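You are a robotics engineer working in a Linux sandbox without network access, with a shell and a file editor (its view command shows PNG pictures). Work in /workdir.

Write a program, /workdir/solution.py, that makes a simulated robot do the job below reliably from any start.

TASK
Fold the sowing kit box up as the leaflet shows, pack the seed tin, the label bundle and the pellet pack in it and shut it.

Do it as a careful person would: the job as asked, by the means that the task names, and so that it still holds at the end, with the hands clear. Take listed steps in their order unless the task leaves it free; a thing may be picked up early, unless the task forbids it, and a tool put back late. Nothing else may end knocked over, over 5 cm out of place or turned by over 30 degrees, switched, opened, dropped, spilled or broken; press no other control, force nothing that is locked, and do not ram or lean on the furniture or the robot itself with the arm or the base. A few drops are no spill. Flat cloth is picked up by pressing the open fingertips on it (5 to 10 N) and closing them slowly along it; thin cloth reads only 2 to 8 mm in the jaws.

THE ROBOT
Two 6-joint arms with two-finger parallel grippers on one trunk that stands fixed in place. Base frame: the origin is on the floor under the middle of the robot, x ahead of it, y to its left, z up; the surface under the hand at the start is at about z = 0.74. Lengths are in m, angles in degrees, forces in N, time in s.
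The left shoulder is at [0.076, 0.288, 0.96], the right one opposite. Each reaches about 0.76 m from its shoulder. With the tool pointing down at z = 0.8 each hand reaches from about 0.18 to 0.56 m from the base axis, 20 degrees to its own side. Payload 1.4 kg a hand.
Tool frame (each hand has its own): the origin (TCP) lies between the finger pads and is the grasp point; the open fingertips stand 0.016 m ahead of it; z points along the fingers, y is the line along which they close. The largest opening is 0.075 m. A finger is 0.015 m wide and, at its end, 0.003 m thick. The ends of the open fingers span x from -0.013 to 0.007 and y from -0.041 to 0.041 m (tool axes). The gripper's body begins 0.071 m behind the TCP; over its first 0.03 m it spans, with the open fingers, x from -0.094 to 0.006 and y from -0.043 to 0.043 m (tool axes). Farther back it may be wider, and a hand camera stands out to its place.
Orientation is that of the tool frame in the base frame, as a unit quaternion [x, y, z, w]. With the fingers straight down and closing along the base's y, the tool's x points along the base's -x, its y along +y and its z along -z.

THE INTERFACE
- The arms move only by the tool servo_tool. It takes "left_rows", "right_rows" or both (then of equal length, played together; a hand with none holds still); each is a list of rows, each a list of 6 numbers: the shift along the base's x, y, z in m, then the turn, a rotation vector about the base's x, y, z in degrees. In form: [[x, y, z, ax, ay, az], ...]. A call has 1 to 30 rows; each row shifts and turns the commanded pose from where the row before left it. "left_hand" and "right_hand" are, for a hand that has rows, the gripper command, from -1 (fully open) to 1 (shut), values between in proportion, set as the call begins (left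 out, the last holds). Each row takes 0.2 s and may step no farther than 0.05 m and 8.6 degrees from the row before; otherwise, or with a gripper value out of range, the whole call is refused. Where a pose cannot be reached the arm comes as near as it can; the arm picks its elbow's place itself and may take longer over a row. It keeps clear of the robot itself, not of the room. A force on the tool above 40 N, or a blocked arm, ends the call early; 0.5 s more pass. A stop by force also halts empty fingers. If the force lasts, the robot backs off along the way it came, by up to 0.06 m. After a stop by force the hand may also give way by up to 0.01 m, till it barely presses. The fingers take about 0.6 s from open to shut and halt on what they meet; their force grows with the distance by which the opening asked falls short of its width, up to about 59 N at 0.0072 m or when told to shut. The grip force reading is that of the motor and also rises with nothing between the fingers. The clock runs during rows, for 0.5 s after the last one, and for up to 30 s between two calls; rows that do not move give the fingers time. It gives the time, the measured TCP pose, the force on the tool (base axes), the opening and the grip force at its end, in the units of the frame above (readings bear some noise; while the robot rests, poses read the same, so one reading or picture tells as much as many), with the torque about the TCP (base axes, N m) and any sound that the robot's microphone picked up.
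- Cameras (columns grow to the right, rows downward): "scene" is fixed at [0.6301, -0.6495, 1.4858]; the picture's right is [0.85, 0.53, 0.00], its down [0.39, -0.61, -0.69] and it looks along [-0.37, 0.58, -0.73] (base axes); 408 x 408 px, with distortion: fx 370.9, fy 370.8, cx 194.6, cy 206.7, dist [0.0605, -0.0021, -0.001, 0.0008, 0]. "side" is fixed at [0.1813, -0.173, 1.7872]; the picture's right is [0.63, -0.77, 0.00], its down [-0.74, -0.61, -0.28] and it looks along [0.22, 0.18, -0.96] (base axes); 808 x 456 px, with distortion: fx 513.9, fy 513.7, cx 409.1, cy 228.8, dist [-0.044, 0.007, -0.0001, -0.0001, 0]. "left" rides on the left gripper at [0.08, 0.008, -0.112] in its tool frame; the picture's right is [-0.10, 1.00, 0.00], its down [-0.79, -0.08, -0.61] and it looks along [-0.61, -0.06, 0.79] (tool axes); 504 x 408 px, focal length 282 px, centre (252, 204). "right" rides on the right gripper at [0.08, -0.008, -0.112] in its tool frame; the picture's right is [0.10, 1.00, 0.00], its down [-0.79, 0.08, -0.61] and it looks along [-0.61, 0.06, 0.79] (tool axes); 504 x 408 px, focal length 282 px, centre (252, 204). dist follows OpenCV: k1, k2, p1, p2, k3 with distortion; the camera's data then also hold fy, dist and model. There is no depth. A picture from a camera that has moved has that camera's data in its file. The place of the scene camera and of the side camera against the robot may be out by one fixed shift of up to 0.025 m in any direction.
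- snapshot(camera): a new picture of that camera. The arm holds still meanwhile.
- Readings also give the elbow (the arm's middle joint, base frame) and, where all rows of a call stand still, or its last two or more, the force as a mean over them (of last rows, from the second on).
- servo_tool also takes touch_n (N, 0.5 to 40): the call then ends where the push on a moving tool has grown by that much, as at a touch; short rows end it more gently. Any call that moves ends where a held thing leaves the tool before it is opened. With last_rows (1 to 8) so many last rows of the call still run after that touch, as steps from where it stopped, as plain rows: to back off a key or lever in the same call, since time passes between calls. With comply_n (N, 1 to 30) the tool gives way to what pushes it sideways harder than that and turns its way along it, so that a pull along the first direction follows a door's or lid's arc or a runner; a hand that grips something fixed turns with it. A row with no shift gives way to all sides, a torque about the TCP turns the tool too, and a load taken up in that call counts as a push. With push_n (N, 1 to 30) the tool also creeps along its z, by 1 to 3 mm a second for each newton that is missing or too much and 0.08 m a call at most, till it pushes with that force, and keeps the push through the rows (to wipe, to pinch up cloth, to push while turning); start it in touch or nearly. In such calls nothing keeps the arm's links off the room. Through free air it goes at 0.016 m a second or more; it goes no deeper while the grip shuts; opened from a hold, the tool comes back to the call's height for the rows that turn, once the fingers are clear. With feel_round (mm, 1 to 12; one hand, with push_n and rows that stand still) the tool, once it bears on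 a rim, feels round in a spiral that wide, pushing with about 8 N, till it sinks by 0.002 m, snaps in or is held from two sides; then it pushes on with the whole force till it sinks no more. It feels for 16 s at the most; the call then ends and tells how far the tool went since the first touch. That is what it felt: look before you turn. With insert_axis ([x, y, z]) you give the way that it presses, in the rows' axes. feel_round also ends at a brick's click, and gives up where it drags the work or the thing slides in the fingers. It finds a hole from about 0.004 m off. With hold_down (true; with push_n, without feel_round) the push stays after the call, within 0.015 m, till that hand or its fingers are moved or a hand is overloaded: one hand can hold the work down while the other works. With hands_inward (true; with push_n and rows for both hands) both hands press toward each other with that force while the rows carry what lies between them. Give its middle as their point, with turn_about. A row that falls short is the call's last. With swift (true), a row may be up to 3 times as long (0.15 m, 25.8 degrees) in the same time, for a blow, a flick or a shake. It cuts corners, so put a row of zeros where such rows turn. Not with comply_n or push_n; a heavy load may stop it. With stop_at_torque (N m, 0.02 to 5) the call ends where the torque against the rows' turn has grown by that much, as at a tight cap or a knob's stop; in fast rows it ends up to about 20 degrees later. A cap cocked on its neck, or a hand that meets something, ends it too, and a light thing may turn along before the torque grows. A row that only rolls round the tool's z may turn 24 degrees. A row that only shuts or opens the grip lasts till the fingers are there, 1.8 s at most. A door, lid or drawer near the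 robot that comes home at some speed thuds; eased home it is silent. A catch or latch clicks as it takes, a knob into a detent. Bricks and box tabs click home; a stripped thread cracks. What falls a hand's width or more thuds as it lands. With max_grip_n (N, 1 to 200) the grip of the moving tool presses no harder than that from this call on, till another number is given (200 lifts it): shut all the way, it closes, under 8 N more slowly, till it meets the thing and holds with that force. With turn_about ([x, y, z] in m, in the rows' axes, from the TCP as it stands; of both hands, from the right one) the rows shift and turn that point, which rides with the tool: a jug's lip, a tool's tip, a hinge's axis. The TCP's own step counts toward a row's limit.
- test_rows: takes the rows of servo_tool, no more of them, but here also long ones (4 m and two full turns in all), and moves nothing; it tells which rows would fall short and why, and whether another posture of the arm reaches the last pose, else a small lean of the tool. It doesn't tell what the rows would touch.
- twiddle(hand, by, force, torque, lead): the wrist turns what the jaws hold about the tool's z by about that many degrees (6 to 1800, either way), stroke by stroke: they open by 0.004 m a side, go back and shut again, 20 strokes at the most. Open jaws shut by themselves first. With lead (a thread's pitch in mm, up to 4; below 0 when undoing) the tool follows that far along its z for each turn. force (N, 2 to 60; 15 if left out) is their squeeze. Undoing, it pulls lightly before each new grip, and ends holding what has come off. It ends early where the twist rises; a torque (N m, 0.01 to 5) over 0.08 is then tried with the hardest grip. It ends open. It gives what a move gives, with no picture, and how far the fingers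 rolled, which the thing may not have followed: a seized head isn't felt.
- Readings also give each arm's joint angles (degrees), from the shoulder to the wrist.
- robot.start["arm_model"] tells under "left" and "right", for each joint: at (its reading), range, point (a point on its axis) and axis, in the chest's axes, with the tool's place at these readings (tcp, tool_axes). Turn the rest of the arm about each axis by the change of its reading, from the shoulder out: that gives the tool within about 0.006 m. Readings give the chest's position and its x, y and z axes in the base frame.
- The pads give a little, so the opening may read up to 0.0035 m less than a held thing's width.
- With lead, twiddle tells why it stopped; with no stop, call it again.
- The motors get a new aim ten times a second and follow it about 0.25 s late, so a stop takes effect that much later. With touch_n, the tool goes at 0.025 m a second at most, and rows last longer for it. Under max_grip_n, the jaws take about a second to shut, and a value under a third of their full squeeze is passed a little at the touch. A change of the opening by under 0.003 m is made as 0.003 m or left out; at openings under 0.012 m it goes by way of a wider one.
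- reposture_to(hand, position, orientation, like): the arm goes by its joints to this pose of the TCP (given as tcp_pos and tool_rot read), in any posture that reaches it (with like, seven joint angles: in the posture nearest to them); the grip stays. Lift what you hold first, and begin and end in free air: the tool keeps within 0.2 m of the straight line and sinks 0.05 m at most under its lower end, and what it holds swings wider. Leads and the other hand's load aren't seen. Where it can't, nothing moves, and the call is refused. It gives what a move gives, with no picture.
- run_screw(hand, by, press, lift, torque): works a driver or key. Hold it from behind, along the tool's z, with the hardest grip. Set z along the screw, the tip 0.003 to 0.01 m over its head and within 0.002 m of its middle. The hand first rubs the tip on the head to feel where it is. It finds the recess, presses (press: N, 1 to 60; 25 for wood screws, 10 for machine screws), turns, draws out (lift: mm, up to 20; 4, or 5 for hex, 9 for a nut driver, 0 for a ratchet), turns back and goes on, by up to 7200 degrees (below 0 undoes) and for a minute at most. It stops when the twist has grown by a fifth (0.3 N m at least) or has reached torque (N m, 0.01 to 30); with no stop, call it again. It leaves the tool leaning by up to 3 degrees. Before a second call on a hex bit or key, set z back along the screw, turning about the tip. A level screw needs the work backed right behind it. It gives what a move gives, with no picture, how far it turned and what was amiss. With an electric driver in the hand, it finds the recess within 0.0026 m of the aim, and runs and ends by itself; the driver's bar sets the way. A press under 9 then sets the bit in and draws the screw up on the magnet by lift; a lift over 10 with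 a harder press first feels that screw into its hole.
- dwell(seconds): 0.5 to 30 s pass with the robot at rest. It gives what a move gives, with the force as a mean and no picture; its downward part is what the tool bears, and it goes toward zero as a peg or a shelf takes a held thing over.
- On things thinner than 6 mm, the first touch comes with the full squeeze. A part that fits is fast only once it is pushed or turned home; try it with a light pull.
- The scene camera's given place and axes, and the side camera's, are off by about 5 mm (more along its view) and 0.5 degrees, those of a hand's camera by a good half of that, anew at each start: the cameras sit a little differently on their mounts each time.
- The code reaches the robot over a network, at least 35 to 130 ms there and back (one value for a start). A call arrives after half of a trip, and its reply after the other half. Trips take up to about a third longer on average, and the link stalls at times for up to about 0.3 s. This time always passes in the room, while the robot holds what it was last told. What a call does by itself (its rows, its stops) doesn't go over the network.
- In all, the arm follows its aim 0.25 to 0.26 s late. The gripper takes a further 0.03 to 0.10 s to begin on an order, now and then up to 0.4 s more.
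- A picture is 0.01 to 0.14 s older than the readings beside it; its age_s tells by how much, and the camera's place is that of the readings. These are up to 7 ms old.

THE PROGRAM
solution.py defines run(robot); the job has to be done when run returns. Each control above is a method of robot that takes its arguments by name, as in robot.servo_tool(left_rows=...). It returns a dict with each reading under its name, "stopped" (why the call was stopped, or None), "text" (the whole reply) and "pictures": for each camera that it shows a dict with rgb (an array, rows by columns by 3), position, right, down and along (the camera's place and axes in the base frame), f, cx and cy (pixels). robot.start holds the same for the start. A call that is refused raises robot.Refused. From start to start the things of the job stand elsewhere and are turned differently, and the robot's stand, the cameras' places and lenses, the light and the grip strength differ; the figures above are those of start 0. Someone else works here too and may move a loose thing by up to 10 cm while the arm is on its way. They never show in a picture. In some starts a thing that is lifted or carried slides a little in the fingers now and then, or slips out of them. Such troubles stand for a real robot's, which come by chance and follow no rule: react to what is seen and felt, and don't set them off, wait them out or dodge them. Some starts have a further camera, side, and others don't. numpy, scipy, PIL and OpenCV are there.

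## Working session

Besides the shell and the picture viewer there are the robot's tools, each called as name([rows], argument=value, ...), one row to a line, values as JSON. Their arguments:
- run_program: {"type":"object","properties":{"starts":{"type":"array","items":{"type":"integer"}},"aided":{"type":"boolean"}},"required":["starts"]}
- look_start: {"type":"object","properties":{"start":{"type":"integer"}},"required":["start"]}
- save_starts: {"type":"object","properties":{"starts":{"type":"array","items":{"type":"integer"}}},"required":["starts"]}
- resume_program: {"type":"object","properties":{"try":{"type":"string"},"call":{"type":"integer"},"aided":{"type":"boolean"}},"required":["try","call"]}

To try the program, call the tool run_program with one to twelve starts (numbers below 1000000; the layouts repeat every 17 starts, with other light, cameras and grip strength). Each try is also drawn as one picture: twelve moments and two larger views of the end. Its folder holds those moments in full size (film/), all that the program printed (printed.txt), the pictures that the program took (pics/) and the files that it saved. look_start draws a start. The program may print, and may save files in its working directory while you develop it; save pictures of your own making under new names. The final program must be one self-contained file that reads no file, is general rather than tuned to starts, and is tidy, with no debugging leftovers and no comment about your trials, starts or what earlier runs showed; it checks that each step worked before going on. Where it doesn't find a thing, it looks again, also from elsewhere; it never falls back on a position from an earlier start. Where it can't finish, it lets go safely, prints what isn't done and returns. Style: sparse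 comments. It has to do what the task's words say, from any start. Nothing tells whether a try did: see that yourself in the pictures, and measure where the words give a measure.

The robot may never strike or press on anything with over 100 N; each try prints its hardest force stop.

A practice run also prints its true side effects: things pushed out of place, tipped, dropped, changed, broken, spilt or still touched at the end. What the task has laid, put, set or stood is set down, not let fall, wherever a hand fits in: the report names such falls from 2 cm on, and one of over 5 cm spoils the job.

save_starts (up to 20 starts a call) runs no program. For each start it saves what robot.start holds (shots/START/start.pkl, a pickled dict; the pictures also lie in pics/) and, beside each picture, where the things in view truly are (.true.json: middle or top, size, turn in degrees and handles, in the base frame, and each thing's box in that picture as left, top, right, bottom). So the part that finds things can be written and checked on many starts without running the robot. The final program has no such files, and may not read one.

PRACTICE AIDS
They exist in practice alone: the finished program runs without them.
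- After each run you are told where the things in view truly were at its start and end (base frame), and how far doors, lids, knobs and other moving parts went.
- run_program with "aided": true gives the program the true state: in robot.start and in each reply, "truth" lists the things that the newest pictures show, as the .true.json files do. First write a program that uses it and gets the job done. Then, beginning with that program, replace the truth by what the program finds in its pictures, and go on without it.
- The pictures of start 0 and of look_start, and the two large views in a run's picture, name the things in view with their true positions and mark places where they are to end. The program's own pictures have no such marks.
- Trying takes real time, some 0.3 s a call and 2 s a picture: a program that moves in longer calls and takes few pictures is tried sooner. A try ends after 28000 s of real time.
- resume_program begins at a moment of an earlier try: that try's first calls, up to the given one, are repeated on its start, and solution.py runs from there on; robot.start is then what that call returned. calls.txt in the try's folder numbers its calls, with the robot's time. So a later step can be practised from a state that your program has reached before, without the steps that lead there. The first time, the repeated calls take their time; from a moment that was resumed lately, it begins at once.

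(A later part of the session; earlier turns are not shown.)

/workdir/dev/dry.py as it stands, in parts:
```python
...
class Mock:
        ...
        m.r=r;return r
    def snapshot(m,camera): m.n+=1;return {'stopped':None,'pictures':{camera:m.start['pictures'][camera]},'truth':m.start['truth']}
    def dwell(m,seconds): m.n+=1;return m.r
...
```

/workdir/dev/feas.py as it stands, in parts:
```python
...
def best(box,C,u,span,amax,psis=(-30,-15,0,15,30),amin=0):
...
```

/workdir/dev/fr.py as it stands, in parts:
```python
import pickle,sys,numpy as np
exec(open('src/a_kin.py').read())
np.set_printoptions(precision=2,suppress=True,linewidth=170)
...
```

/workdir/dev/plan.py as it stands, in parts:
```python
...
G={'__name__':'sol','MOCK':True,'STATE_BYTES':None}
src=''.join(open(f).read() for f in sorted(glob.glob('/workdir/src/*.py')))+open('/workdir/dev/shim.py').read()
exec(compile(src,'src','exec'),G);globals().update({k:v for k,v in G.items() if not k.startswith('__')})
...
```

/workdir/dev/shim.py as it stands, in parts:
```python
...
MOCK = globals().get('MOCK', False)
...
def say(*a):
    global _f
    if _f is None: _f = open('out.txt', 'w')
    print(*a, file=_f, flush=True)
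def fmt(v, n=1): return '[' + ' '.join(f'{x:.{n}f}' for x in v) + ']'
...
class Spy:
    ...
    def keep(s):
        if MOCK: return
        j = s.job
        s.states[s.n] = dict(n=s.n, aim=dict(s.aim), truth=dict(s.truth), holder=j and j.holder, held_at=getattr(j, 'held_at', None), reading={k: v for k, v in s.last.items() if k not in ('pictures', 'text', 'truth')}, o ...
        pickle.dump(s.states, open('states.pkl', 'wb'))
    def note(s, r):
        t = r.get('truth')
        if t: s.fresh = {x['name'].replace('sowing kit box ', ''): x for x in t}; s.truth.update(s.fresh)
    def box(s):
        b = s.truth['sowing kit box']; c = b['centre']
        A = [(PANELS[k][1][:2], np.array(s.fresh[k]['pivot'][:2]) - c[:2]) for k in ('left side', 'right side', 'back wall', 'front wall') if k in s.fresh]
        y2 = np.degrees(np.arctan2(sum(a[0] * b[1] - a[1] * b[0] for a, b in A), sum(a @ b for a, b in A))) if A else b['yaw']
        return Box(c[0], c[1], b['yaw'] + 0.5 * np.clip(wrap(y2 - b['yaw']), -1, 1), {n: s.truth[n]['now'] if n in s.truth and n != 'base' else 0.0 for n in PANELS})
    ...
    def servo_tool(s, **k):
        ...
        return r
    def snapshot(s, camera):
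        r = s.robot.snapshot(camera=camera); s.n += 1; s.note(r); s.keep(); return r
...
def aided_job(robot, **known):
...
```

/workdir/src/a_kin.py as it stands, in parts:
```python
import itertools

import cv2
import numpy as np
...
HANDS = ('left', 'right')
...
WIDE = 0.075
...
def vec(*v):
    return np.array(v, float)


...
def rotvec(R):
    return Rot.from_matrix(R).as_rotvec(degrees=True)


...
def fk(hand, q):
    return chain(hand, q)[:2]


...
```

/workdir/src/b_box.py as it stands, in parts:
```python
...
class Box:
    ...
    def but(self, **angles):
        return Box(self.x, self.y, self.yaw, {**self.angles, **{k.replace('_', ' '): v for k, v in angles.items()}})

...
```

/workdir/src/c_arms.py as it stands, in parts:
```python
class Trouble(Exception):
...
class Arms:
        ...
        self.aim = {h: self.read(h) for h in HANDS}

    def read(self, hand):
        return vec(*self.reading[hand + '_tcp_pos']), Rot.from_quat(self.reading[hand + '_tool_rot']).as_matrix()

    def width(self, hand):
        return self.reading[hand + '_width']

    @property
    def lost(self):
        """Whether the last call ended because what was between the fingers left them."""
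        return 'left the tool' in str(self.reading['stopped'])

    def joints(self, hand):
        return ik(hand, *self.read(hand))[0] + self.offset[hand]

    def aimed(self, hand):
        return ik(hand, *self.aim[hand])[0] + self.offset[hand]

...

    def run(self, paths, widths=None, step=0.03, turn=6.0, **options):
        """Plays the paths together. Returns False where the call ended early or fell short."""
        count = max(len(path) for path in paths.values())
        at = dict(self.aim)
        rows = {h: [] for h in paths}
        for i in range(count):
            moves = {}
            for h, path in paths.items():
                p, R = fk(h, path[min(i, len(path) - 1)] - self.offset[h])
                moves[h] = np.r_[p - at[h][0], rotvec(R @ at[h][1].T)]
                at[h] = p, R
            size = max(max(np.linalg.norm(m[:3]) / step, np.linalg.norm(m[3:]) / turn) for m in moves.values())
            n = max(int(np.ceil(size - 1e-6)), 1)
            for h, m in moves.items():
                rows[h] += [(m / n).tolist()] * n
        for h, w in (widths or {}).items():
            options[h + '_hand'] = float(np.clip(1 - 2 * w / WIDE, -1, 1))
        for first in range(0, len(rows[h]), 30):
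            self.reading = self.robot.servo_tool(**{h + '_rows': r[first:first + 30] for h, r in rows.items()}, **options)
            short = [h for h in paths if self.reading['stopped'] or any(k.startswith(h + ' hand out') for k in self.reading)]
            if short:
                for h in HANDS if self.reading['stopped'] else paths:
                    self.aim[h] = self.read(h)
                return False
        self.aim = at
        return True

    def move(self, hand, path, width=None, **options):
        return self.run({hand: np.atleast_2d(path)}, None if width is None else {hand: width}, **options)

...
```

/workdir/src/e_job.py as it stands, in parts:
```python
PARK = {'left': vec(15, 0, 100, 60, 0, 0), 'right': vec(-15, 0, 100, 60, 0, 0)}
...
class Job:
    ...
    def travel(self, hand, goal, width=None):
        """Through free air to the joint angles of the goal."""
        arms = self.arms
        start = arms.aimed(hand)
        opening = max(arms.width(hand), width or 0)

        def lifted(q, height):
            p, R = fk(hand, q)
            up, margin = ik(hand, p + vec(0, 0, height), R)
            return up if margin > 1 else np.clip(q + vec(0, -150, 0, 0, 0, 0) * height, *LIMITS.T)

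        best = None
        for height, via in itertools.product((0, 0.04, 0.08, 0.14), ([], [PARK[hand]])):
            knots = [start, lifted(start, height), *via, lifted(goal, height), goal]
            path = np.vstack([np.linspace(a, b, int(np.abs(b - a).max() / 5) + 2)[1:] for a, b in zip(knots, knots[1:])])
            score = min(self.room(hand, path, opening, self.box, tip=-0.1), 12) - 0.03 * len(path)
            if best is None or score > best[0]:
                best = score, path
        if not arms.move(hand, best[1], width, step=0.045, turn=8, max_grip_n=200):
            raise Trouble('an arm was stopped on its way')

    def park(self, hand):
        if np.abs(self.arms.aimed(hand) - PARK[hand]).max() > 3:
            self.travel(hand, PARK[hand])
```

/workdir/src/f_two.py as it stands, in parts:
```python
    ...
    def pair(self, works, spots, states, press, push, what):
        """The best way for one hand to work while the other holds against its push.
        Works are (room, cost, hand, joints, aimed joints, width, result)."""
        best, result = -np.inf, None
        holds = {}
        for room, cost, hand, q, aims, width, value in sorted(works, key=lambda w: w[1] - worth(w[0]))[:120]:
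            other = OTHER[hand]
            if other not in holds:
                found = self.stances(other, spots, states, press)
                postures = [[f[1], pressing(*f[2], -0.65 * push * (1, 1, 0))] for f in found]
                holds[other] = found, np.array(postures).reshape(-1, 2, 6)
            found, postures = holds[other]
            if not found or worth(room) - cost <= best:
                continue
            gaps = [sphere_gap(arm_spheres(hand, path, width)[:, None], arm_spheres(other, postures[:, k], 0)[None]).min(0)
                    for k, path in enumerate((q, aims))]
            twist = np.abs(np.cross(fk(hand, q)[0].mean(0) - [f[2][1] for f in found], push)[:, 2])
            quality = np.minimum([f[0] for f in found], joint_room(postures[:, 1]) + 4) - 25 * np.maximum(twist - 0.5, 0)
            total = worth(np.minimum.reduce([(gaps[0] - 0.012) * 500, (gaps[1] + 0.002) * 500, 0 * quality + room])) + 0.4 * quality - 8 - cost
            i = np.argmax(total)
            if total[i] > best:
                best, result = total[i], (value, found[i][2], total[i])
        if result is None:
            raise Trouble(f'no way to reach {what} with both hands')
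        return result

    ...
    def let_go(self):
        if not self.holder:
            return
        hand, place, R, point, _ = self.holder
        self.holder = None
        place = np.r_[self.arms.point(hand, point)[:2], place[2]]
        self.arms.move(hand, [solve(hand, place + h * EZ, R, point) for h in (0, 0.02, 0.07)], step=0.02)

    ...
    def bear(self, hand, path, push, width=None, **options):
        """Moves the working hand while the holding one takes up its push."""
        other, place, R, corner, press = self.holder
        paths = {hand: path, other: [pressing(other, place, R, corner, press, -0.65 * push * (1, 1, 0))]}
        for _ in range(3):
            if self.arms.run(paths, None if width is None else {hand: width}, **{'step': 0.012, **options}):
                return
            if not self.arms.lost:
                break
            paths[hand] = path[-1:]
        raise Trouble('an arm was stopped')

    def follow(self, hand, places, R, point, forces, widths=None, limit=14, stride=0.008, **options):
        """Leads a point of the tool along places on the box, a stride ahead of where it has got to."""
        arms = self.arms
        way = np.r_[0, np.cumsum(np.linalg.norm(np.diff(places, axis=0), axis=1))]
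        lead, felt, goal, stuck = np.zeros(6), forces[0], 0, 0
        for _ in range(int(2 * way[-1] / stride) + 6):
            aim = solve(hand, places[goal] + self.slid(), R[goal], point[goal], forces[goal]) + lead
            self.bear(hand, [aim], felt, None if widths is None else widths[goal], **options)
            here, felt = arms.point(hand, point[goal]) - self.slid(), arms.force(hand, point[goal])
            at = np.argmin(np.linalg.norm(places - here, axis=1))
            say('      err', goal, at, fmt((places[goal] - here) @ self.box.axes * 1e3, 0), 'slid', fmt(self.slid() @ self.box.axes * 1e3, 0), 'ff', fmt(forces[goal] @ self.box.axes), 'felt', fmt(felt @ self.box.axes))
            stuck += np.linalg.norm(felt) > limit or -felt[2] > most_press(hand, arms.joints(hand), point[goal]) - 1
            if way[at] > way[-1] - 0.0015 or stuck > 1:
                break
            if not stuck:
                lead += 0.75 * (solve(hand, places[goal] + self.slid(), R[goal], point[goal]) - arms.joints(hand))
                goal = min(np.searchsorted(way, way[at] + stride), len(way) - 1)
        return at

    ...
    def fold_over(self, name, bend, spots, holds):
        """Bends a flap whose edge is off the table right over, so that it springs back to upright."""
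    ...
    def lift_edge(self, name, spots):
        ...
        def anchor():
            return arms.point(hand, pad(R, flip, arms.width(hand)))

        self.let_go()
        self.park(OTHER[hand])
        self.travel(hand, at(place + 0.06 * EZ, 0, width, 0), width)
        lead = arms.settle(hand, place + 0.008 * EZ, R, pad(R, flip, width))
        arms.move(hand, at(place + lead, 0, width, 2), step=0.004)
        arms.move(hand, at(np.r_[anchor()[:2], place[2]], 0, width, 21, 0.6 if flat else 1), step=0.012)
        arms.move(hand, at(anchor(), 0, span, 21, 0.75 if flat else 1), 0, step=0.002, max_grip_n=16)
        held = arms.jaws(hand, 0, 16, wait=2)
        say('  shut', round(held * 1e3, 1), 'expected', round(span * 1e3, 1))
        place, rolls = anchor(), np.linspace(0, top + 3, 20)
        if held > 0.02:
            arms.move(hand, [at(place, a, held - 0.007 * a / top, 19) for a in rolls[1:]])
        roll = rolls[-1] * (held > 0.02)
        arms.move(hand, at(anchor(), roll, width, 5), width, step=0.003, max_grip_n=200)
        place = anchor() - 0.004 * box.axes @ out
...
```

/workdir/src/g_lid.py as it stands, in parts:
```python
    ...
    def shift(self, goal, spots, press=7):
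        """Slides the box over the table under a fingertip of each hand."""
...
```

```bash
cd /workdir && python - <<'E'
import pickle,glob
st=pickle.load(open(glob.glob('/workdir/runs/047*/states.pkl')[0],'rb'))
for k in (563,473,476):
    r=st[k]['reading'];print({a:b for a,b in r.items() if 'out of' in a or 'stop' in a or 'command' in str(b)})
E
grep -h "hand out" runs/0[0-3]*/out.txt | cut -c1-700 | awk 'length>330' | head -3; grep -n "hand out" runs/0[0-3]*/printed.txt | head -2 | cut -c1-700
```

```text
{'stopped': None, 'left hand out of reach, approached as far as the arm can': 'row 1 (row 1: the arm would meet the other arm; short by 0.004 m and 1.0 degrees)', 'stops so far': '2, the hardest at 40 N'}
{'stopped': 'stopped in row 2 (left hand): the force on the tool passed its limit at 40 N (the readings are from after the stop); the commanded pose is now the measured one', 'stops so far': '1, the hardest at 40 N', 'stopped in row 2 (left hand)': 'the force on the tool passed its limit at 40 N (the readings are from after the stop); the commanded pose is now the measured one'}
{'stopped': 'stopped in row 13 (left hand): the arm was blocked (hand on something outside); the commanded pose is now the measured one', 'stops so far': '2, the hardest at 40 N', 'stopped in row 13 (left hand)': 'the arm was blocked (hand on something outside); the commanded pose is now the measured one'}
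#41 140 L[-80.1 22.9 11.8] e[-15.5 2.9 -3.8] [1 -2 2] F[0.0 0.0 0.0] w0 stopped in row 2 (left hand): the force on the tool passed its limit at 40 N (the readings are from after the stop); the commanded pose is now the measured one | LS=14 LBE=1 LLW=1 | box [23 13 1] 24.0 0 {'left hand out of reach, approached as far as the arm can': 'row 2 (row 2: joint 4 at its end (1 is at the shoulder); short by 0.005 m and 4.0 degrees)', 'stops so far': '1, the hardest at 40 N', 'stopped in row 2 (left hand)': 'the force on the tool passed its limit at 40 N (the readings are from after the stop); the commanded pose is now the measured one'}
```

```bash
cd /workdir && python - <<'E'
s=open('src/c_arms.py').read()
a=s.index("    @property\n    def lost"); b=s.index("    def joints(self")
s=s[:a]+s[b:]
a=s.index("    def run(self, paths"); b=s.index("    def move(self")
s=s[:a]+'''    def run(self, paths, widths=None, step=0.03, turn=6.0, carry=False, **options):
        """Plays the paths together. Card that slips from between the fingers is no reason to stop."""
        at = dict(self.aim)
        rows, knots = {h: [] for h in paths}, []
        for i in range(max(len(path) for path in paths.values())):
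            moves = {}
            for h, path in paths.items():
                p, R = fk(h, path[min(i, len(path) - 1)] - self.offset[h])
                moves[h] = np.r_[p - at[h][0], rotvec(R @ at[h][1].T)]
                at[h] = p, R
            size = max(max(np.linalg.norm(m[:3]) / step, np.linalg.norm(m[3:]) / turn) for m in moves.values())
            n = max(int(np.ceil(size - 1e-6)), 1)
            knots += [i] * n
            for h, m in moves.items():
                rows[h] += [(m / n).tolist()] * n
        grips = {h + '_hand': float(np.clip(1 - 2 * w / WIDE, -1, 1)) for h, w in (widths or {}).items()}
        for first in range(0, len(knots), 30):
            self.reading = self.robot.servo_tool(**{h + '_rows': r[first:first + 30] for h, r in rows.items()}, **grips, **options)
            stop = self.reading['stopped']
            if stop:
                done = knots[first + int((re.findall(r'row (\\d+)', stop) or [1])[0]) - 1]
                rest = {h: paths[h][min(done, len(paths[h]) - 1):] if h in paths else [self.aimed(h)] for h in HANDS}
                self.aim = {h: self.read(h) for h in HANDS}
                if carry or 'left the tool' not in stop:
                    raise Trouble(stop)
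                return self.run(rest, widths, step, turn, **options)
        self.aim = at

'''+s[b:]
s=s.replace("        return self.run({hand: np.atleast_2d(path)}","        self.run({hand: np.atleast_2d(path)}")
open('src/c_arms.py','w').write(s)
s=open('src/a_kin.py').read()
s=s.replace("import itertools\n","import itertools\nimport re\n")
open('src/a_kin.py','w').write(s)
s=open('src/e_job.py').read()
s=s.replace("""        if not arms.move(hand, best[1], width, step=0.045, turn=8, max_grip_n=200):
            raise Trouble('an arm was stopped on its way')""","""        arms.move(hand, best[1], width, step=0.045, turn=8, max_grip_n=200)""")
open('src/e_job.py','w').write(s)
s=open('src/f_two.py').read()
a=s.index("        for _ in range(3):\n            if self.arms.run"); b=s.index("    def follow(")
s=s[:a]+"        self.arms.run(paths, None if width is None else {hand: width}, **{'step': 0.012, **options})\n\n"+s[b:]
s=s.replace("- 25 * np.maximum(twist - 0.5, 0)","- 600 * np.maximum(twist - 0.25, 0) ** 2")
s=s.replace("0, width, 21, 0.6 if flat","0, width, 19, 0.6 if flat").replace("0, span, 21, 0.75","0, span, 19, 0.75")
open('src/f_two.py','w').write(s)
E
cat > dev/t9.py <<'E'
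def run(robot):
    spy,job=aided_job(robot)
    def see(**k):
        if MOCK: job.box=job.box.but(**k)
        else: job.see()
    if not MOCK:
        for d in (0.04,-0.04): spy.servo_tool(right_rows=[[d,0,0,0,0,0]]*14);job.arms.reading=spy.last;say(spy.last['right_tcp_pos'],spy.aim['right'][0])
    job.park('left');job.park('right')
    job.shift(vec(0.37,-0.07,0),[(0,0),(0,0.16),(0,0.2),(0,0.24)]); job.park('left');job.park('right');see()
    say('STAGE fold')
    for name,s in (('left lid wing',-1),('right lid wing',1)):
        job.fold_over(name,172,[-s*0.013,s*0.012,-s*0.04],[(s*x,y) for y in (0.2,0.16,0.25,0.135) for x in (-0.035,-0.06)]);see()
    job.fold_over('lid flap',120,[0,0.03,-0.03],[(0,0.14),(0,0.16),(0,0.18)]);see()
    job.let_go();job.park('left');job.park('right');job.see()
E
./mk dev/t9.py 0 047 532; grep -v '^#' /tmp/dry/out.txt | grep -v err
```

```text
dry ok, calls 54
== box 371 -18 11.5 FW=89 WT=86 IW=93 LF=20 LS=89 LFE=90 LBE=82 LLW=22 RS=89 RFE=90 RBE=80 RLW=27
shift 71.1 left (0, 0.24) [-0.00 -0.00 1.00] right (0, 0) [-0.00 -0.00 1.00]
STAGE fold
left lid wing right 1 0 -0.012 -25 hold left [35.0 250.0 3.0] [0.35 0.35 0.87]
right lid wing left -1 0 -0.013 -25 hold right [-35.0 135.0 3.0] [-0.00 -0.50 0.87]
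lid flap left 1 0 0 -25 hold right [0.0 140.0 3.0] [-0.00 -0.26 0.97]
```

resume_program(try="runs/047_start0", call=532, aided=true)

```text
start 0: the program crashed; ended at 930 s after 38 calls; force stops 1, the hardest at 40 N; side effects: none; picture: runs/048_start0/film.png
truly, at the start (base frame, m): sowing kit box middle [0.406, 0.093, 0.741], turned 16.0 degrees; seed tin middle [0.613, -0.158, 0.75], turned 118.0 degrees; sowing kit box inside top [0.406, 0.094, 0.743], turned 16.0 degrees; label bundle middle [0.431, -0.2, 0.749], turned -17.0 degrees; pellet pack middle [0.342, -0.332, 0.75], turned -178.0 degrees; sowing kit box left side middle [0.305, 0.063, 0.741], turned to -0.0 degrees (shut 90.0, open 0.0); sowing kit box left back ear middle [0.277, 0.159, 0.741], turned to 0.0 degrees (shut 90.0, open 0.0); sowing kit box left front ear middle [0.334, -0.036, 0.741], turned to -0.0 degrees (shut 90.0, open 0.0); sowing kit box back wall middle [0.378, 0.189, 0.741], turned to -0.0 degrees (shut 90.0, open 0.0); sowing kit box front wall middle [0.435, -0.004, 0.741], turned to -0.0 degrees (shut 90.0, open 0.0); sowing kit box wall top middle [0.442, -0.03, 0.741], turned to -0.0 degrees (shut 90.0, open 0.0); sowing kit box inner wall middle [0.45, -0.056, 0.741], turned to 0.0 degrees (shut 90.0, open 0.0); sowing kit box right side middle [0.508, 0.122, 0.741], turned to -0.0 degrees (shut 90.0, open 0.0); sowing kit box left lid wing middle [0.258, 0.257, 0.741], turned to 0.0 degrees (shut 90.0, open 0.0); sowing kit box lid middle [0.351, 0.281, 0.741], turned to 0.0 degrees (shut 90.0, open 0.0); sowing kit box right back ear middle [0.479, 0.218, 0.741], turned to 0.0 degrees (shut 90.0, open 0.0)
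truly, at the end (base frame, m): sowing kit box middle [0.283, -0.043, 0.741], turned 30.0 degrees; seed tin middle [0.613, -0.158, 0.75], turned 118.0 degrees; sowing kit box inside top [0.282, -0.041, 0.743], turned 30.0 degrees; label bundle middle [0.431, -0.2, 0.749], turned -17.0 degrees; pellet pack middle [0.342, -0.332, 0.75], turned -178.0 degrees; sowing kit box left back ear middle [0.191, 0.002, 0.766], turned to 64.6 degrees (shut 90.0, open 0.0); sowing kit box left side middle [0.212, -0.084, 0.766], turned to 89.0 degrees (shut 90.0, open 0.0); sowing kit box back wall middle [0.233, 0.045, 0.741], turned to -0.0 degrees (shut 90.0, open 0.0); sowing kit box right lid wing middle [0.264, 0.177, 0.75], turned to 26.8 degrees (shut 90.0, open 0.0); sowing kit box lid flap middle [0.14, 0.205, 0.748], turned to 20.4 degrees (shut 90.0, open 0.0); sowing kit box right back ear middle [0.292, 0.052, 0.766], turned to 80.2 degrees (shut 90.0, open 0.0); sowing kit box left lid wing middle [0.102, 0.083, 0.748], turned to 22.1 degrees (shut 90.0, open 0.0); sowing kit box lid middle [0.185, 0.127, 0.741], turned to -0.0 degrees (shut 90.0, open 0.0); sowing kit box inner wall middle [0.318, -0.103, 0.766], turned to 92.6 degrees (shut 90.0, open 0.0); sowing kit box wall top middle [0.32, -0.106, 0.79], turned to 86.5 degrees (shut 90.0, open 0.0); sowing kit box front wall middle [0.322, -0.109, 0.766], turned to 89.4 degrees (shut 90.0, open 0.0)
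truly, parts that move: sowing kit box left side turns from 90 (shut) to 0 (open) degrees: -0 at the start, -0 to 89 on the way, 89 at the end; sowing kit box left back ear turns from 90 (shut) to 0 (open) degrees: 0 at the start, 0 to 82.2 on the way, 64.6 at the end; sowing kit box left front ear turns from 90 (shut) to 0 (open) degrees: -0 at the start, -0 to -0 on the way, -0 at the end; sowing kit box back wall turns from 90 (shut) to 0 (open) degrees: -0 at the start, -0.2 to -0 on the way, -0 at the end; sowing kit box front wall turns from 90 (shut) to 0 (open) degrees: -0 at the start, -0 to 89.4 on the way, 89.4 at the end; sowing kit box wall top turns from 90 (shut) to 0 (open) degrees: -0 at the start, -0 to 86.6 on the way, 86.5 at the end; sowing kit box inner wall turns from 90 (shut) to 0 (open) degrees: 0 at the start, 0 to 92.6 on the way, 92.6 at the end; sowing kit box right side turns from 90 (shut) to 0 (open) degrees: -0 at the start, -0 to 89.1 on the way, 89 at the end
Traceback (most recent call last):
  File "solution.py", line 1047, in run
    job.fold_over(name,172,[-s*0.013,s*0.012,-s*0.04],[(s*x,y) for y in (0.2,0.16,0.25,0.135) for x in (-0.035,-0.06)]);see()
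    ~~~~~~~~~~~~~^^^^^^^^^^^^^^^^^^^^^^^^^^^^^^^^^^^^^^^^^^^^^^^^^^^^^^^^^^^^^^^^^^^^^^^^^^^^^^^^^^^^^^^^^^^^^^^^^^^^^^
  File "solution.py", line 734, in fold_over
    self.come_to(hand, places[0] + 0.01 * self.box.axes @ out, R[0], point[0], widths[0])
    ~~~~~~~~~~~~^^^^^^^^^^^^^^^^^^^^^^^^^^^^^^^^^^^^^^^^^^^^^^^^^^^^^^^^^^^^^^^^^^^^^^^^^
  File "solution.py", line 741, in come_to
    self.travel(hand, solve(hand, place + self.slid() + 0.06 * EZ, R, point), width)
    ~~~~~~~~~~~^^^^^^^^^^^^^^^^^^^^^^^^^^^^^^^^^^^^^^^^^^^^^^^^^^^^^^^^^^^^^^^^^^^^^
  File "solution.py", line 500, in travel
    arms.move(hand, best[1], width, step=0.045, turn=8, max_grip_n=200)
    ~~~~~~~~~^^^^^^^^^^^^^^^^^^^^^^^^^^^^^^^^^^^^^^^^^^^^^^^^^^^^^^^^^^
  File "solution.py", line 365, in move
    self.run({hand: np.atleast_2d(path)}, None if width is None else {hand: width}, **options)
    ~~~~~~~~^^^^^^^^^^^^^^^^^^^^^^^^^^^^^^^^^^^^^^^^^^^^^^^^^^^^^^^^^^^^^^^^^^^^^^^^^^^^^^^^^^
  File "solution.py", line 360, in run
    raise Trouble(stop)
<run_path>.Trouble: stopped in row 15 (left hand): the arm was blocked (arm near the robot's body); the commanded pose is now the measured one
```

```bash
cd /workdir && ./oe | cut -c1-190 | grep -E "^[^#]|[A-Z]=|stopped|out of|box" | sed 's/ff \[[^]]*\] //'
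```

```text
== box 371 -18 10.8 FW=89 WT=86 IW=93 LF=20 LS=89 LFE=90 LBE=82 LLW=22 RS=89 RFE=90 RBE=80 RLW=27
#534 R[114 -394 244] w0 f[2 0 1] right hand out of reach, approached as far as the arm can: row 5 (row 5: joint 4 at its end (1 is at the shoulder); short by 0.011 m and 0.0 degrees)
[0.5552, -0.3814, 1.0017] [ 0.9242 -0.3807  0.9978]
#535 R[-333 -305 241] w0 f[-1 1 -1]  right hand out of reach, approached as far as the arm can: row 12 (row 12: joint 4 at its end (1 is at the shoulder); short by 0.029 m and 0.0 degree
[0.103, -0.3825, 0.9982] [ 0.3642 -0.3807  0.9978]
shift 71.1 left (0, 0.24) [-0.00 -0.00 1.00] right (0, 0) [-0.00 -0.00 1.00]
#543 R[-285 -251 218] w0 f[0 1 0]  right hand out of reach, approached as far as the arm can: row 4 (row 4: the arm would meet the robot's body; short by 0.027 m and 2.0 degrees) GAP 0.127 t
#544 R[-285 -251 217] w0 f[0 -1 -1]  right hand out of reach, approached as far as the arm can: row 1 (row 1: the arm would meet the robot's body; short by 0.011 m and 0.0 degrees) GAP 0.124
#545 R[-286 -251 217] w0 f[0 0 0]  right hand out of reach, approached as far as the arm can: row 1 (row 1: the arm would meet the robot's body; short by 0.014 m and 0.0 degrees) GAP 0.086 t
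#546 R[-286 -251 217] w0 f[0 0 1]  right hand out of reach, approached as far as the arm can: row 1 (row 1: the arm would meet the robot's body; short by 0.015 m and 0.0 degrees) GAP 0.093 t
#547 R[-286 -251 217] w0 f[0 0 0]  right hand out of reach, approached as far as the arm can: row 1 (row 1: the arm would meet the robot's body; short by 0.012 m and 0.0 degrees) GAP 0.082 t
#548 R[-286 -251 217] w0 f[0 0 0]  right hand out of reach, approached as far as the arm can: row 1 (row 1: the arm would meet the robot's body; short by 0.011 m and 0.0 degrees) GAP 0.079 t
#549 R[-286 -251 217] w0 f[0 -1 0]  right hand out of reach, approached as far as the arm can: row 1 (row 1: the arm would meet the robot's body; short by 0.003 m and 0.0 degrees) GAP 0.085 
#550 R[-318 -290 240] w0 f[0 0 0]  right hand out of reach, approached as far as the arm can: row 6 (row 6: joint 4 at its end (1 is at the shoulder); short by 0.012 m and 0.0 degrees)
#551 R[-319 -292 241] w0 f[-1 -1 1]  right hand out of reach, approached as far as the arm can: row 1 (row 1: joint 4 at its end (1 is at the shoulder); short by 0.009 m and 0.0 degrees)
#552 L[-9 240 2] w0 f[0 -1 -9] R[-327 -301 239] w0 f[0 1 0]  right hand out of reach, approached as far as the arm can: row 2 (row 2: joint 4 at its end (1 is at the shoulder); short by 0.01
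#553 L[-9 239 2] w0 f[0 -4 -11] R[-328 -301 239] w0 f[0 0 2]  right hand out of reach, approached as far as the arm can: row 1 (row 1: joint 4 at its end (1 is at the shoulder); short by 0.0
#554 L[-9 238 2] w0 f[0 -5 -13] R[-329 -301 239] w0 f[0 1 0]  right hand out of reach, approached as far as the arm can: row 1 (row 1: joint 4 at its end (1 is at the shoulder); short by 0.0
#555 L[-8 237 2] w0 f[2 -5 -13] R[-330 -299 239] w0 f[0 0 0]  box 371 -19 10.9 right hand out of reach, approached as far as the arm can: row 1 (row 1: joint 4 at its end (1 is at the should
#556 L[-8 237 2] w0 f[1 -7 -13] R[-329 -290 237] w0 f[0 0 0]  box 373 -27 10.7 right hand out of reach, approached as far as the arm can: row 1 (row 1: joint 4 at its end (1 is at the should
#557 L[-7 237 2] w0 f[1 -5 -14] R[-327 -285 237] w0 f[-1 1 -1]  box 373 -27 10.8
#558 L[-33 275 74] w0 f[1 0 -1] R[-257 -339 305] w0 f[1 1 0]  box 364 -9 13.8 right hand out of reach, approached as far as the arm can: row 10 (row 10: joint 4 at its end (1 is at the shoul
#560 R[-216 -372 337] w0 f[0 0 1]  right hand out of reach, approached as far as the arm can: row 4 (row 4: joint 4 at its end (1 is at the shoulder); short by 0.013 m and 1.0 degrees)
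== box 364 -9 13.8 FW=89 WT=86 IW=93 LF=20 LS=89 LFE=90 LBE=82 LLW=22 RS=89 RFE=90 RBE=80 RLW=27
STAGE fold
left lid wing left -1 20 0.013 -25 hold right [60.0 135.0 3.0] [-0.12 -0.49 0.87]
#569 R[-75 79 44] w0 f[-1 0 0] LBE=64 box 284 -43 30.1
#570 L[74 277 96] w50 f[0 0 0] LBE=65 box 283 -43 30.0 left hand out of reach, approached as far as the arm can: row 15 (row 15: the arm would meet the other arm; short by 0.018 m and 7.0 de
```

```bash
cd /workdir && python - <<'E'
s=open('src/c_arms.py').read()
s=s.replace("""                return self.run(rest, widths, step, turn, **options)
        self.aim = at
""","""                return self.run(rest, widths, step, turn, **options)
            for h in paths:
                short = ''.join(str(v) for k, v in self.reading.items() if k.startswith(h + ' hand out'))
                self.adrift[h] += sum(float(m) + float(d) / 500 for m, d in re.findall(r'by ([\\d.]+) m and ([\\d.]+) deg', short))
        self.aim = at
        if max(self.adrift[h] for h in paths) > 0.015 and not self.fleeing:
            raise Trouble('an arm fell short of its way')

    def rehome(self, hand, q):
        \"\"\"Goes to a posture by an absolute order, after which the aim is known exactly again.\"\"\"
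        p, R = fk(hand, q - self.offset[hand])
        self.reading = self.robot.reposture_to(hand=hand, position=p.tolist(), orientation=Rot.from_matrix(R).as_quat().tolist())
        self.aim[hand], self.adrift[hand] = self.read(hand) if self.reading['stopped'] else (p, R), 0
""")
s=s.replace("""        self.aim = {h: self.read(h) for h in HANDS}

    def read""","""        self.aim = {h: self.read(h) for h in HANDS}
        self.adrift = dict.fromkeys(HANDS, 0)
        self.fleeing = False

    def read""")
s=s.replace("""                self.aim = {h: self.read(h) for h in HANDS}
                if carry""","""                self.aim, self.adrift = {h: self.read(h) for h in HANDS}, dict.fromkeys(HANDS, 0)
                if carry""")
open('src/c_arms.py','w').write(s)
s=open('src/e_job.py').read()
s=s.replace("""            self.travel(hand, PARK[hand])
""","""            self.travel(hand, PARK[hand])
        if self.arms.adrift[hand]:
            self.arms.rehome(hand, PARK[hand])
""")
open('src/e_job.py','w').write(s)
s=open('dev/shim.py').read()
s=s.replace("    def snapshot(s, camera):","""    def reposture_to(s, hand, position, orientation):
        r = s.robot.reposture_to(hand=hand, position=position, orientation=orientation); s.n += 1; s.note(r); s.last = r
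        s.aim[hand] = np.array(position), Rot.from_quat(orientation).as_matrix(); s.keep()
        say(f'#{s.n} reposture', hand, fmt((np.array(r[hand + '_tcp_pos']) - position) * 1e3), r['stopped']); return r
    def snapshot(s, camera):""")
open('dev/shim.py','w').write(s)
s=open('dev/dry.py').read()
s=s.replace("    def snapshot(m","""    def reposture_to(m,hand,position,orientation):
        m.aim[hand]=np.array(position),Rot.from_quat(orientation).as_matrix();return m.servo_tool(**{hand+'_rows':[[0]*6]})
    def snapshot(m""")
open('dev/dry.py','w').write(s)
s=open('dev/t9.py').read()
a=s.index("    if not MOCK:\n        for d"); b=s.index("    job.park('left');job.park('right')\n    job.shift")
s=s[:a]+"    job.arms.adrift['right']=0.001\n"+s[b:]
open('dev/t9.py','w').write(s)
E
./mk dev/t9.py 0 047 532
```

```text
dry ok, calls 55
```

resume_program(try="runs/047_start0", call=532, aided=true)

```text
start 0: the program crashed; ended at 924 s after 32 calls; force stops 1, the hardest at 40 N; side effects: kit box lid is still touched; picture: runs/049_start0/film.png
truly, at the start (base frame, m): sowing kit box middle [0.406, 0.093, 0.741], turned 16.0 degrees; seed tin middle [0.613, -0.158, 0.75], turned 118.0 degrees; sowing kit box inside top [0.406, 0.094, 0.743], turned 16.0 degrees; label bundle middle [0.431, -0.2, 0.749], turned -17.0 degrees; pellet pack middle [0.342, -0.332, 0.75], turned -178.0 degrees; sowing kit box left side middle [0.305, 0.063, 0.741], turned to -0.0 degrees (shut 90.0, open 0.0); sowing kit box left back ear middle [0.277, 0.159, 0.741], turned to 0.0 degrees (shut 90.0, open 0.0); sowing kit box left front ear middle [0.334, -0.036, 0.741], turned to -0.0 degrees (shut 90.0, open 0.0); sowing kit box back wall middle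 [0.378, 0.189, 0.741], turned to -0.0 degrees (shut 90.0, open 0.0); sowing kit box front wall middle [0.435, -0.004, 0.741], turned to -0.0 degrees (shut 90.0, open 0.0); sowing kit box wall top middle [0.442, -0.03, 0.741], turned to -0.0 degrees (shut 90.0, open 0.0); sowing kit box inner wall middle [0.45, -0.056, 0.741], turned to 0.0 degrees (shut 90.0, open 0.0); sowing kit box right side middle [0.508, 0.122, 0.741], turned to -0.0 degrees (shut 90.0, open 0.0); sowing kit box left lid wing middle [0.258, 0.257, 0.741], turned to 0.0 degrees (shut 90.0, open 0.0); sowing kit box lid middle [0.351, 0.281, 0.741], turned to 0.0 degrees (shut 90.0, open 0.0); sowing kit box right back ear middle [0.479, 0.218, 0.741], turned to 0.0 degrees (shut 90.0, open 0.0)
truly, at the end (base frame, m): sowing kit box middle [0.374, -0.053, 0.742], turned 6.0 degrees; seed tin middle [0.613, -0.158, 0.75], turned 118.0 degrees; sowing kit box inside top [0.374, -0.051, 0.743], turned 6.0 degrees; label bundle middle [0.431, -0.2, 0.749], turned -17.0 degrees; pellet pack middle [0.342, -0.332, 0.75], turned -178.0 degrees; sowing kit box lid middle [0.352, 0.142, 0.741], turned to 0.1 degrees (shut 90.0, open 0.0); sowing kit box right lid wing middle [0.444, 0.155, 0.75], turned to 26.8 degrees (shut 90.0, open 0.0); sowing kit box lid flap middle [0.342, 0.231, 0.748], turned to 20.4 degrees (shut 90.0, open 0.0); sowing kit box back wall middle [0.362, 0.047, 0.742], turned to -0.2 degrees (shut 90.0, open 0.0); sowing kit box left back ear middle [0.31, 0.017, 0.766], turned to 81.9 degrees (shut 90.0, open 0.0); sowing kit box right back ear middle [0.42, 0.03, 0.766], turned to 80.3 degrees (shut 90.0, open 0.0); sowing kit box left lid wing middle [0.258, 0.134, 0.748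], turned to 22.1 degrees (shut 90.0, open 0.0); sowing kit box left side middle [0.292, -0.062, 0.766], turned to 89.0 degrees (shut 90.0, open 0.0); sowing kit box right side middle [0.455, -0.044, 0.766], turned to 89.0 degrees (shut 90.0, open 0.0); sowing kit box wall top middle [0.382, -0.126, 0.79], turned to 86.5 degrees (shut 90.0, open 0.0); sowing kit box inner wall middle [0.382, -0.122, 0.766], turned to 92.6 degrees (shut 90.0, open 0.0)
truly, parts that move: sowing kit box left side turns from 90 (shut) to 0 (open) degrees: -0 at the start, -0 to 89 on the way, 89 at the end; sowing kit box left back ear turns from 90 (shut) to 0 (open) degrees: 0 at the start, 0 to 81.9 on the way, 81.9 at the end; sowing kit box left front ear turns from 90 (shut) to 0 (open) degrees: -0 at the start, -0 to -0 on the way, -0 at the end; sowing kit box back wall turns from 90 (shut) to 0 (open) degrees: -0 at the start, -0.2 to -0 on the way, -0.2 at the end; sowing kit box front wall turns from 90 (shut) to 0 (open) degrees: -0 at the start, -0 to 89.4 on the way, 89.4 at the end; sowing kit box wall top turns from 90 (shut) to 0 (open) degrees: -0 at the start, -0 to 86.5 on the way, 86.5 at the end; sowing kit box inner wall turns from 90 (shut) to 0 (open) degrees: 0 at the start, 0 to 92.6 on the way, 92.6 at the end; sowing kit box right side turns from 90 (shut) to 0 (open) degrees: -0 at the start, -0 to 89 on the way, 89 at the end
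Traceback (most recent call last):
  File "solution.py", line 1065, in run
    job.fold_over(name,172,[-s*0.013,s*0.012,-s*0.04],[(s*x,y) for y in (0.2,0.16,0.25,0.135) for x in (-0.035,-0.06)]);see()
    ~~~~~~~~~~~~~^^^^^^^^^^^^^^^^^^^^^^^^^^^^^^^^^^^^^^^^^^^^^^^^^^^^^^^^^^^^^^^^^^^^^^^^^^^^^^^^^^^^^^^^^^^^^^^^^^^^^^
  File "solution.py", line 749, in fold_over
    self.come_to(hand, places[0] + 0.01 * self.box.axes @ out, R[0], point[0], widths[0])
    ~~~~~~~~~~~~^^^^^^^^^^^^^^^^^^^^^^^^^^^^^^^^^^^^^^^^^^^^^^^^^^^^^^^^^^^^^^^^^^^^^^^^^
  File "solution.py", line 757, in come_to
    self.arms.settle(hand, place + self.slid(), R, point, 0.003)
    ~~~~~~~~~~~~~~~~^^^^^^^^^^^^^^^^^^^^^^^^^^^^^^^^^^^^^^^^^^^^
  File "solution.py", line 394, in settle
    self.move(hand, solve(hand, where + lead, R, point), step=0.015)
    ~~~~~~~~~^^^^^^^^^^^^^^^^^^^^^^^^^^^^^^^^^^^^^^^^^^^^^^^^^^^^^^^
  File "solution.py", line 378, in move
    self.run({hand: np.atleast_2d(path)}, None if width is None else {hand: width}, **options)
    ~~~~~~~~^^^^^^^^^^^^^^^^^^^^^^^^^^^^^^^^^^^^^^^^^^^^^^^^^^^^^^^^^^^^^^^^^^^^^^^^^^^^^^^^^^
  File "solution.py", line 362, in run
    raise Trouble(stop)
<run_path>.Trouble: stopped in row 4 (right hand): the force on the tool passed its limit at 40 N (the readings are from after the stop) (hand on the other arm); the commanded pose is now the measured one
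```

```bash
cd /workdir && ./oe | cut -c1-170 | grep -E "^[^#]|[A-Z]=|stopped|out of|box|repos" | sed 's/ff \[[^]]*\] //;s/slid \[[^]]*\] //'
```

```text
== box 371 -18 10.8 FW=89 WT=86 IW=93 LF=20 LS=89 LFE=90 LBE=82 LLW=22 RS=89 RFE=90 RBE=80 RLW=27
#535 reposture right [-0.7 -0.3 -1.1] None
shift 71.1 left (0, 0.24) [-0.00 -0.00 1.00] right (0, 0) [-0.00 -0.00 1.00]
#536 L[-10 241 73] w0 f[0 0 1]  box 371 -18 10.8
#542 R[-5 4 74] w0 f[2 1 0]  box 371 -18 10.9
#547 L[-8 239 2] w0 f[1 -3 -11] R[-8 -4 1] w0 f[2 -2 -5]  box 372 -23 10.8
#548 L[-8 238 2] w0 f[3 -5 -12] R[-7 -12 2] w0 f[-1 -4 -4]  box 373 -36 9.3
#549 L[-7 237 2] w0 f[4 -4 -12] R[-8 -18 1] w0 f[-1 -2 -4]  box 374 -50 7.2
#550 L[-6 237 2] w0 f[4 -5 -11] R[-9 -18 1] w0 f[-1 -1 -4]  box 374 -52 6.9
#551 L[-6 236 2] w0 f[3 -7 -11] R[-9 -18 1] w0 f[-2 -2 -5]  box 374 -53 6.7
#552 L[-14 239 68] w0 f[2 0 0] R[-10 -18 71] w0 f[1 0 0]  box 374 -53 6.2
#553 L[33 435 241] w0 f[-1 0 -1]  box 374 -53 6.3
== box 374 -53 6.3 FW=89 WT=86 IW=93 LF=20 LS=89 LFE=90 LBE=82 LLW=22 RS=89 RFE=90 RBE=80 RLW=27
STAGE fold
left lid wing right 1 0 -0.012 -25 hold left [35.0 200.0 3.0] [0.26 -0.03 0.97]
#556 L[24 201 73] w0 f[1 0 0]  box 374 -53 6.4
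#562 R[-39 106 128] w51 f[-7 15 -12]  box 374 -53 6.2
#564 R[-36 88 140] w50 f[0 0 0]  right hand out of reach, approached as far as the arm can: row 3 (row 3: the arm would meet the robot's body; short by 0.007 m and 0.0 de
```

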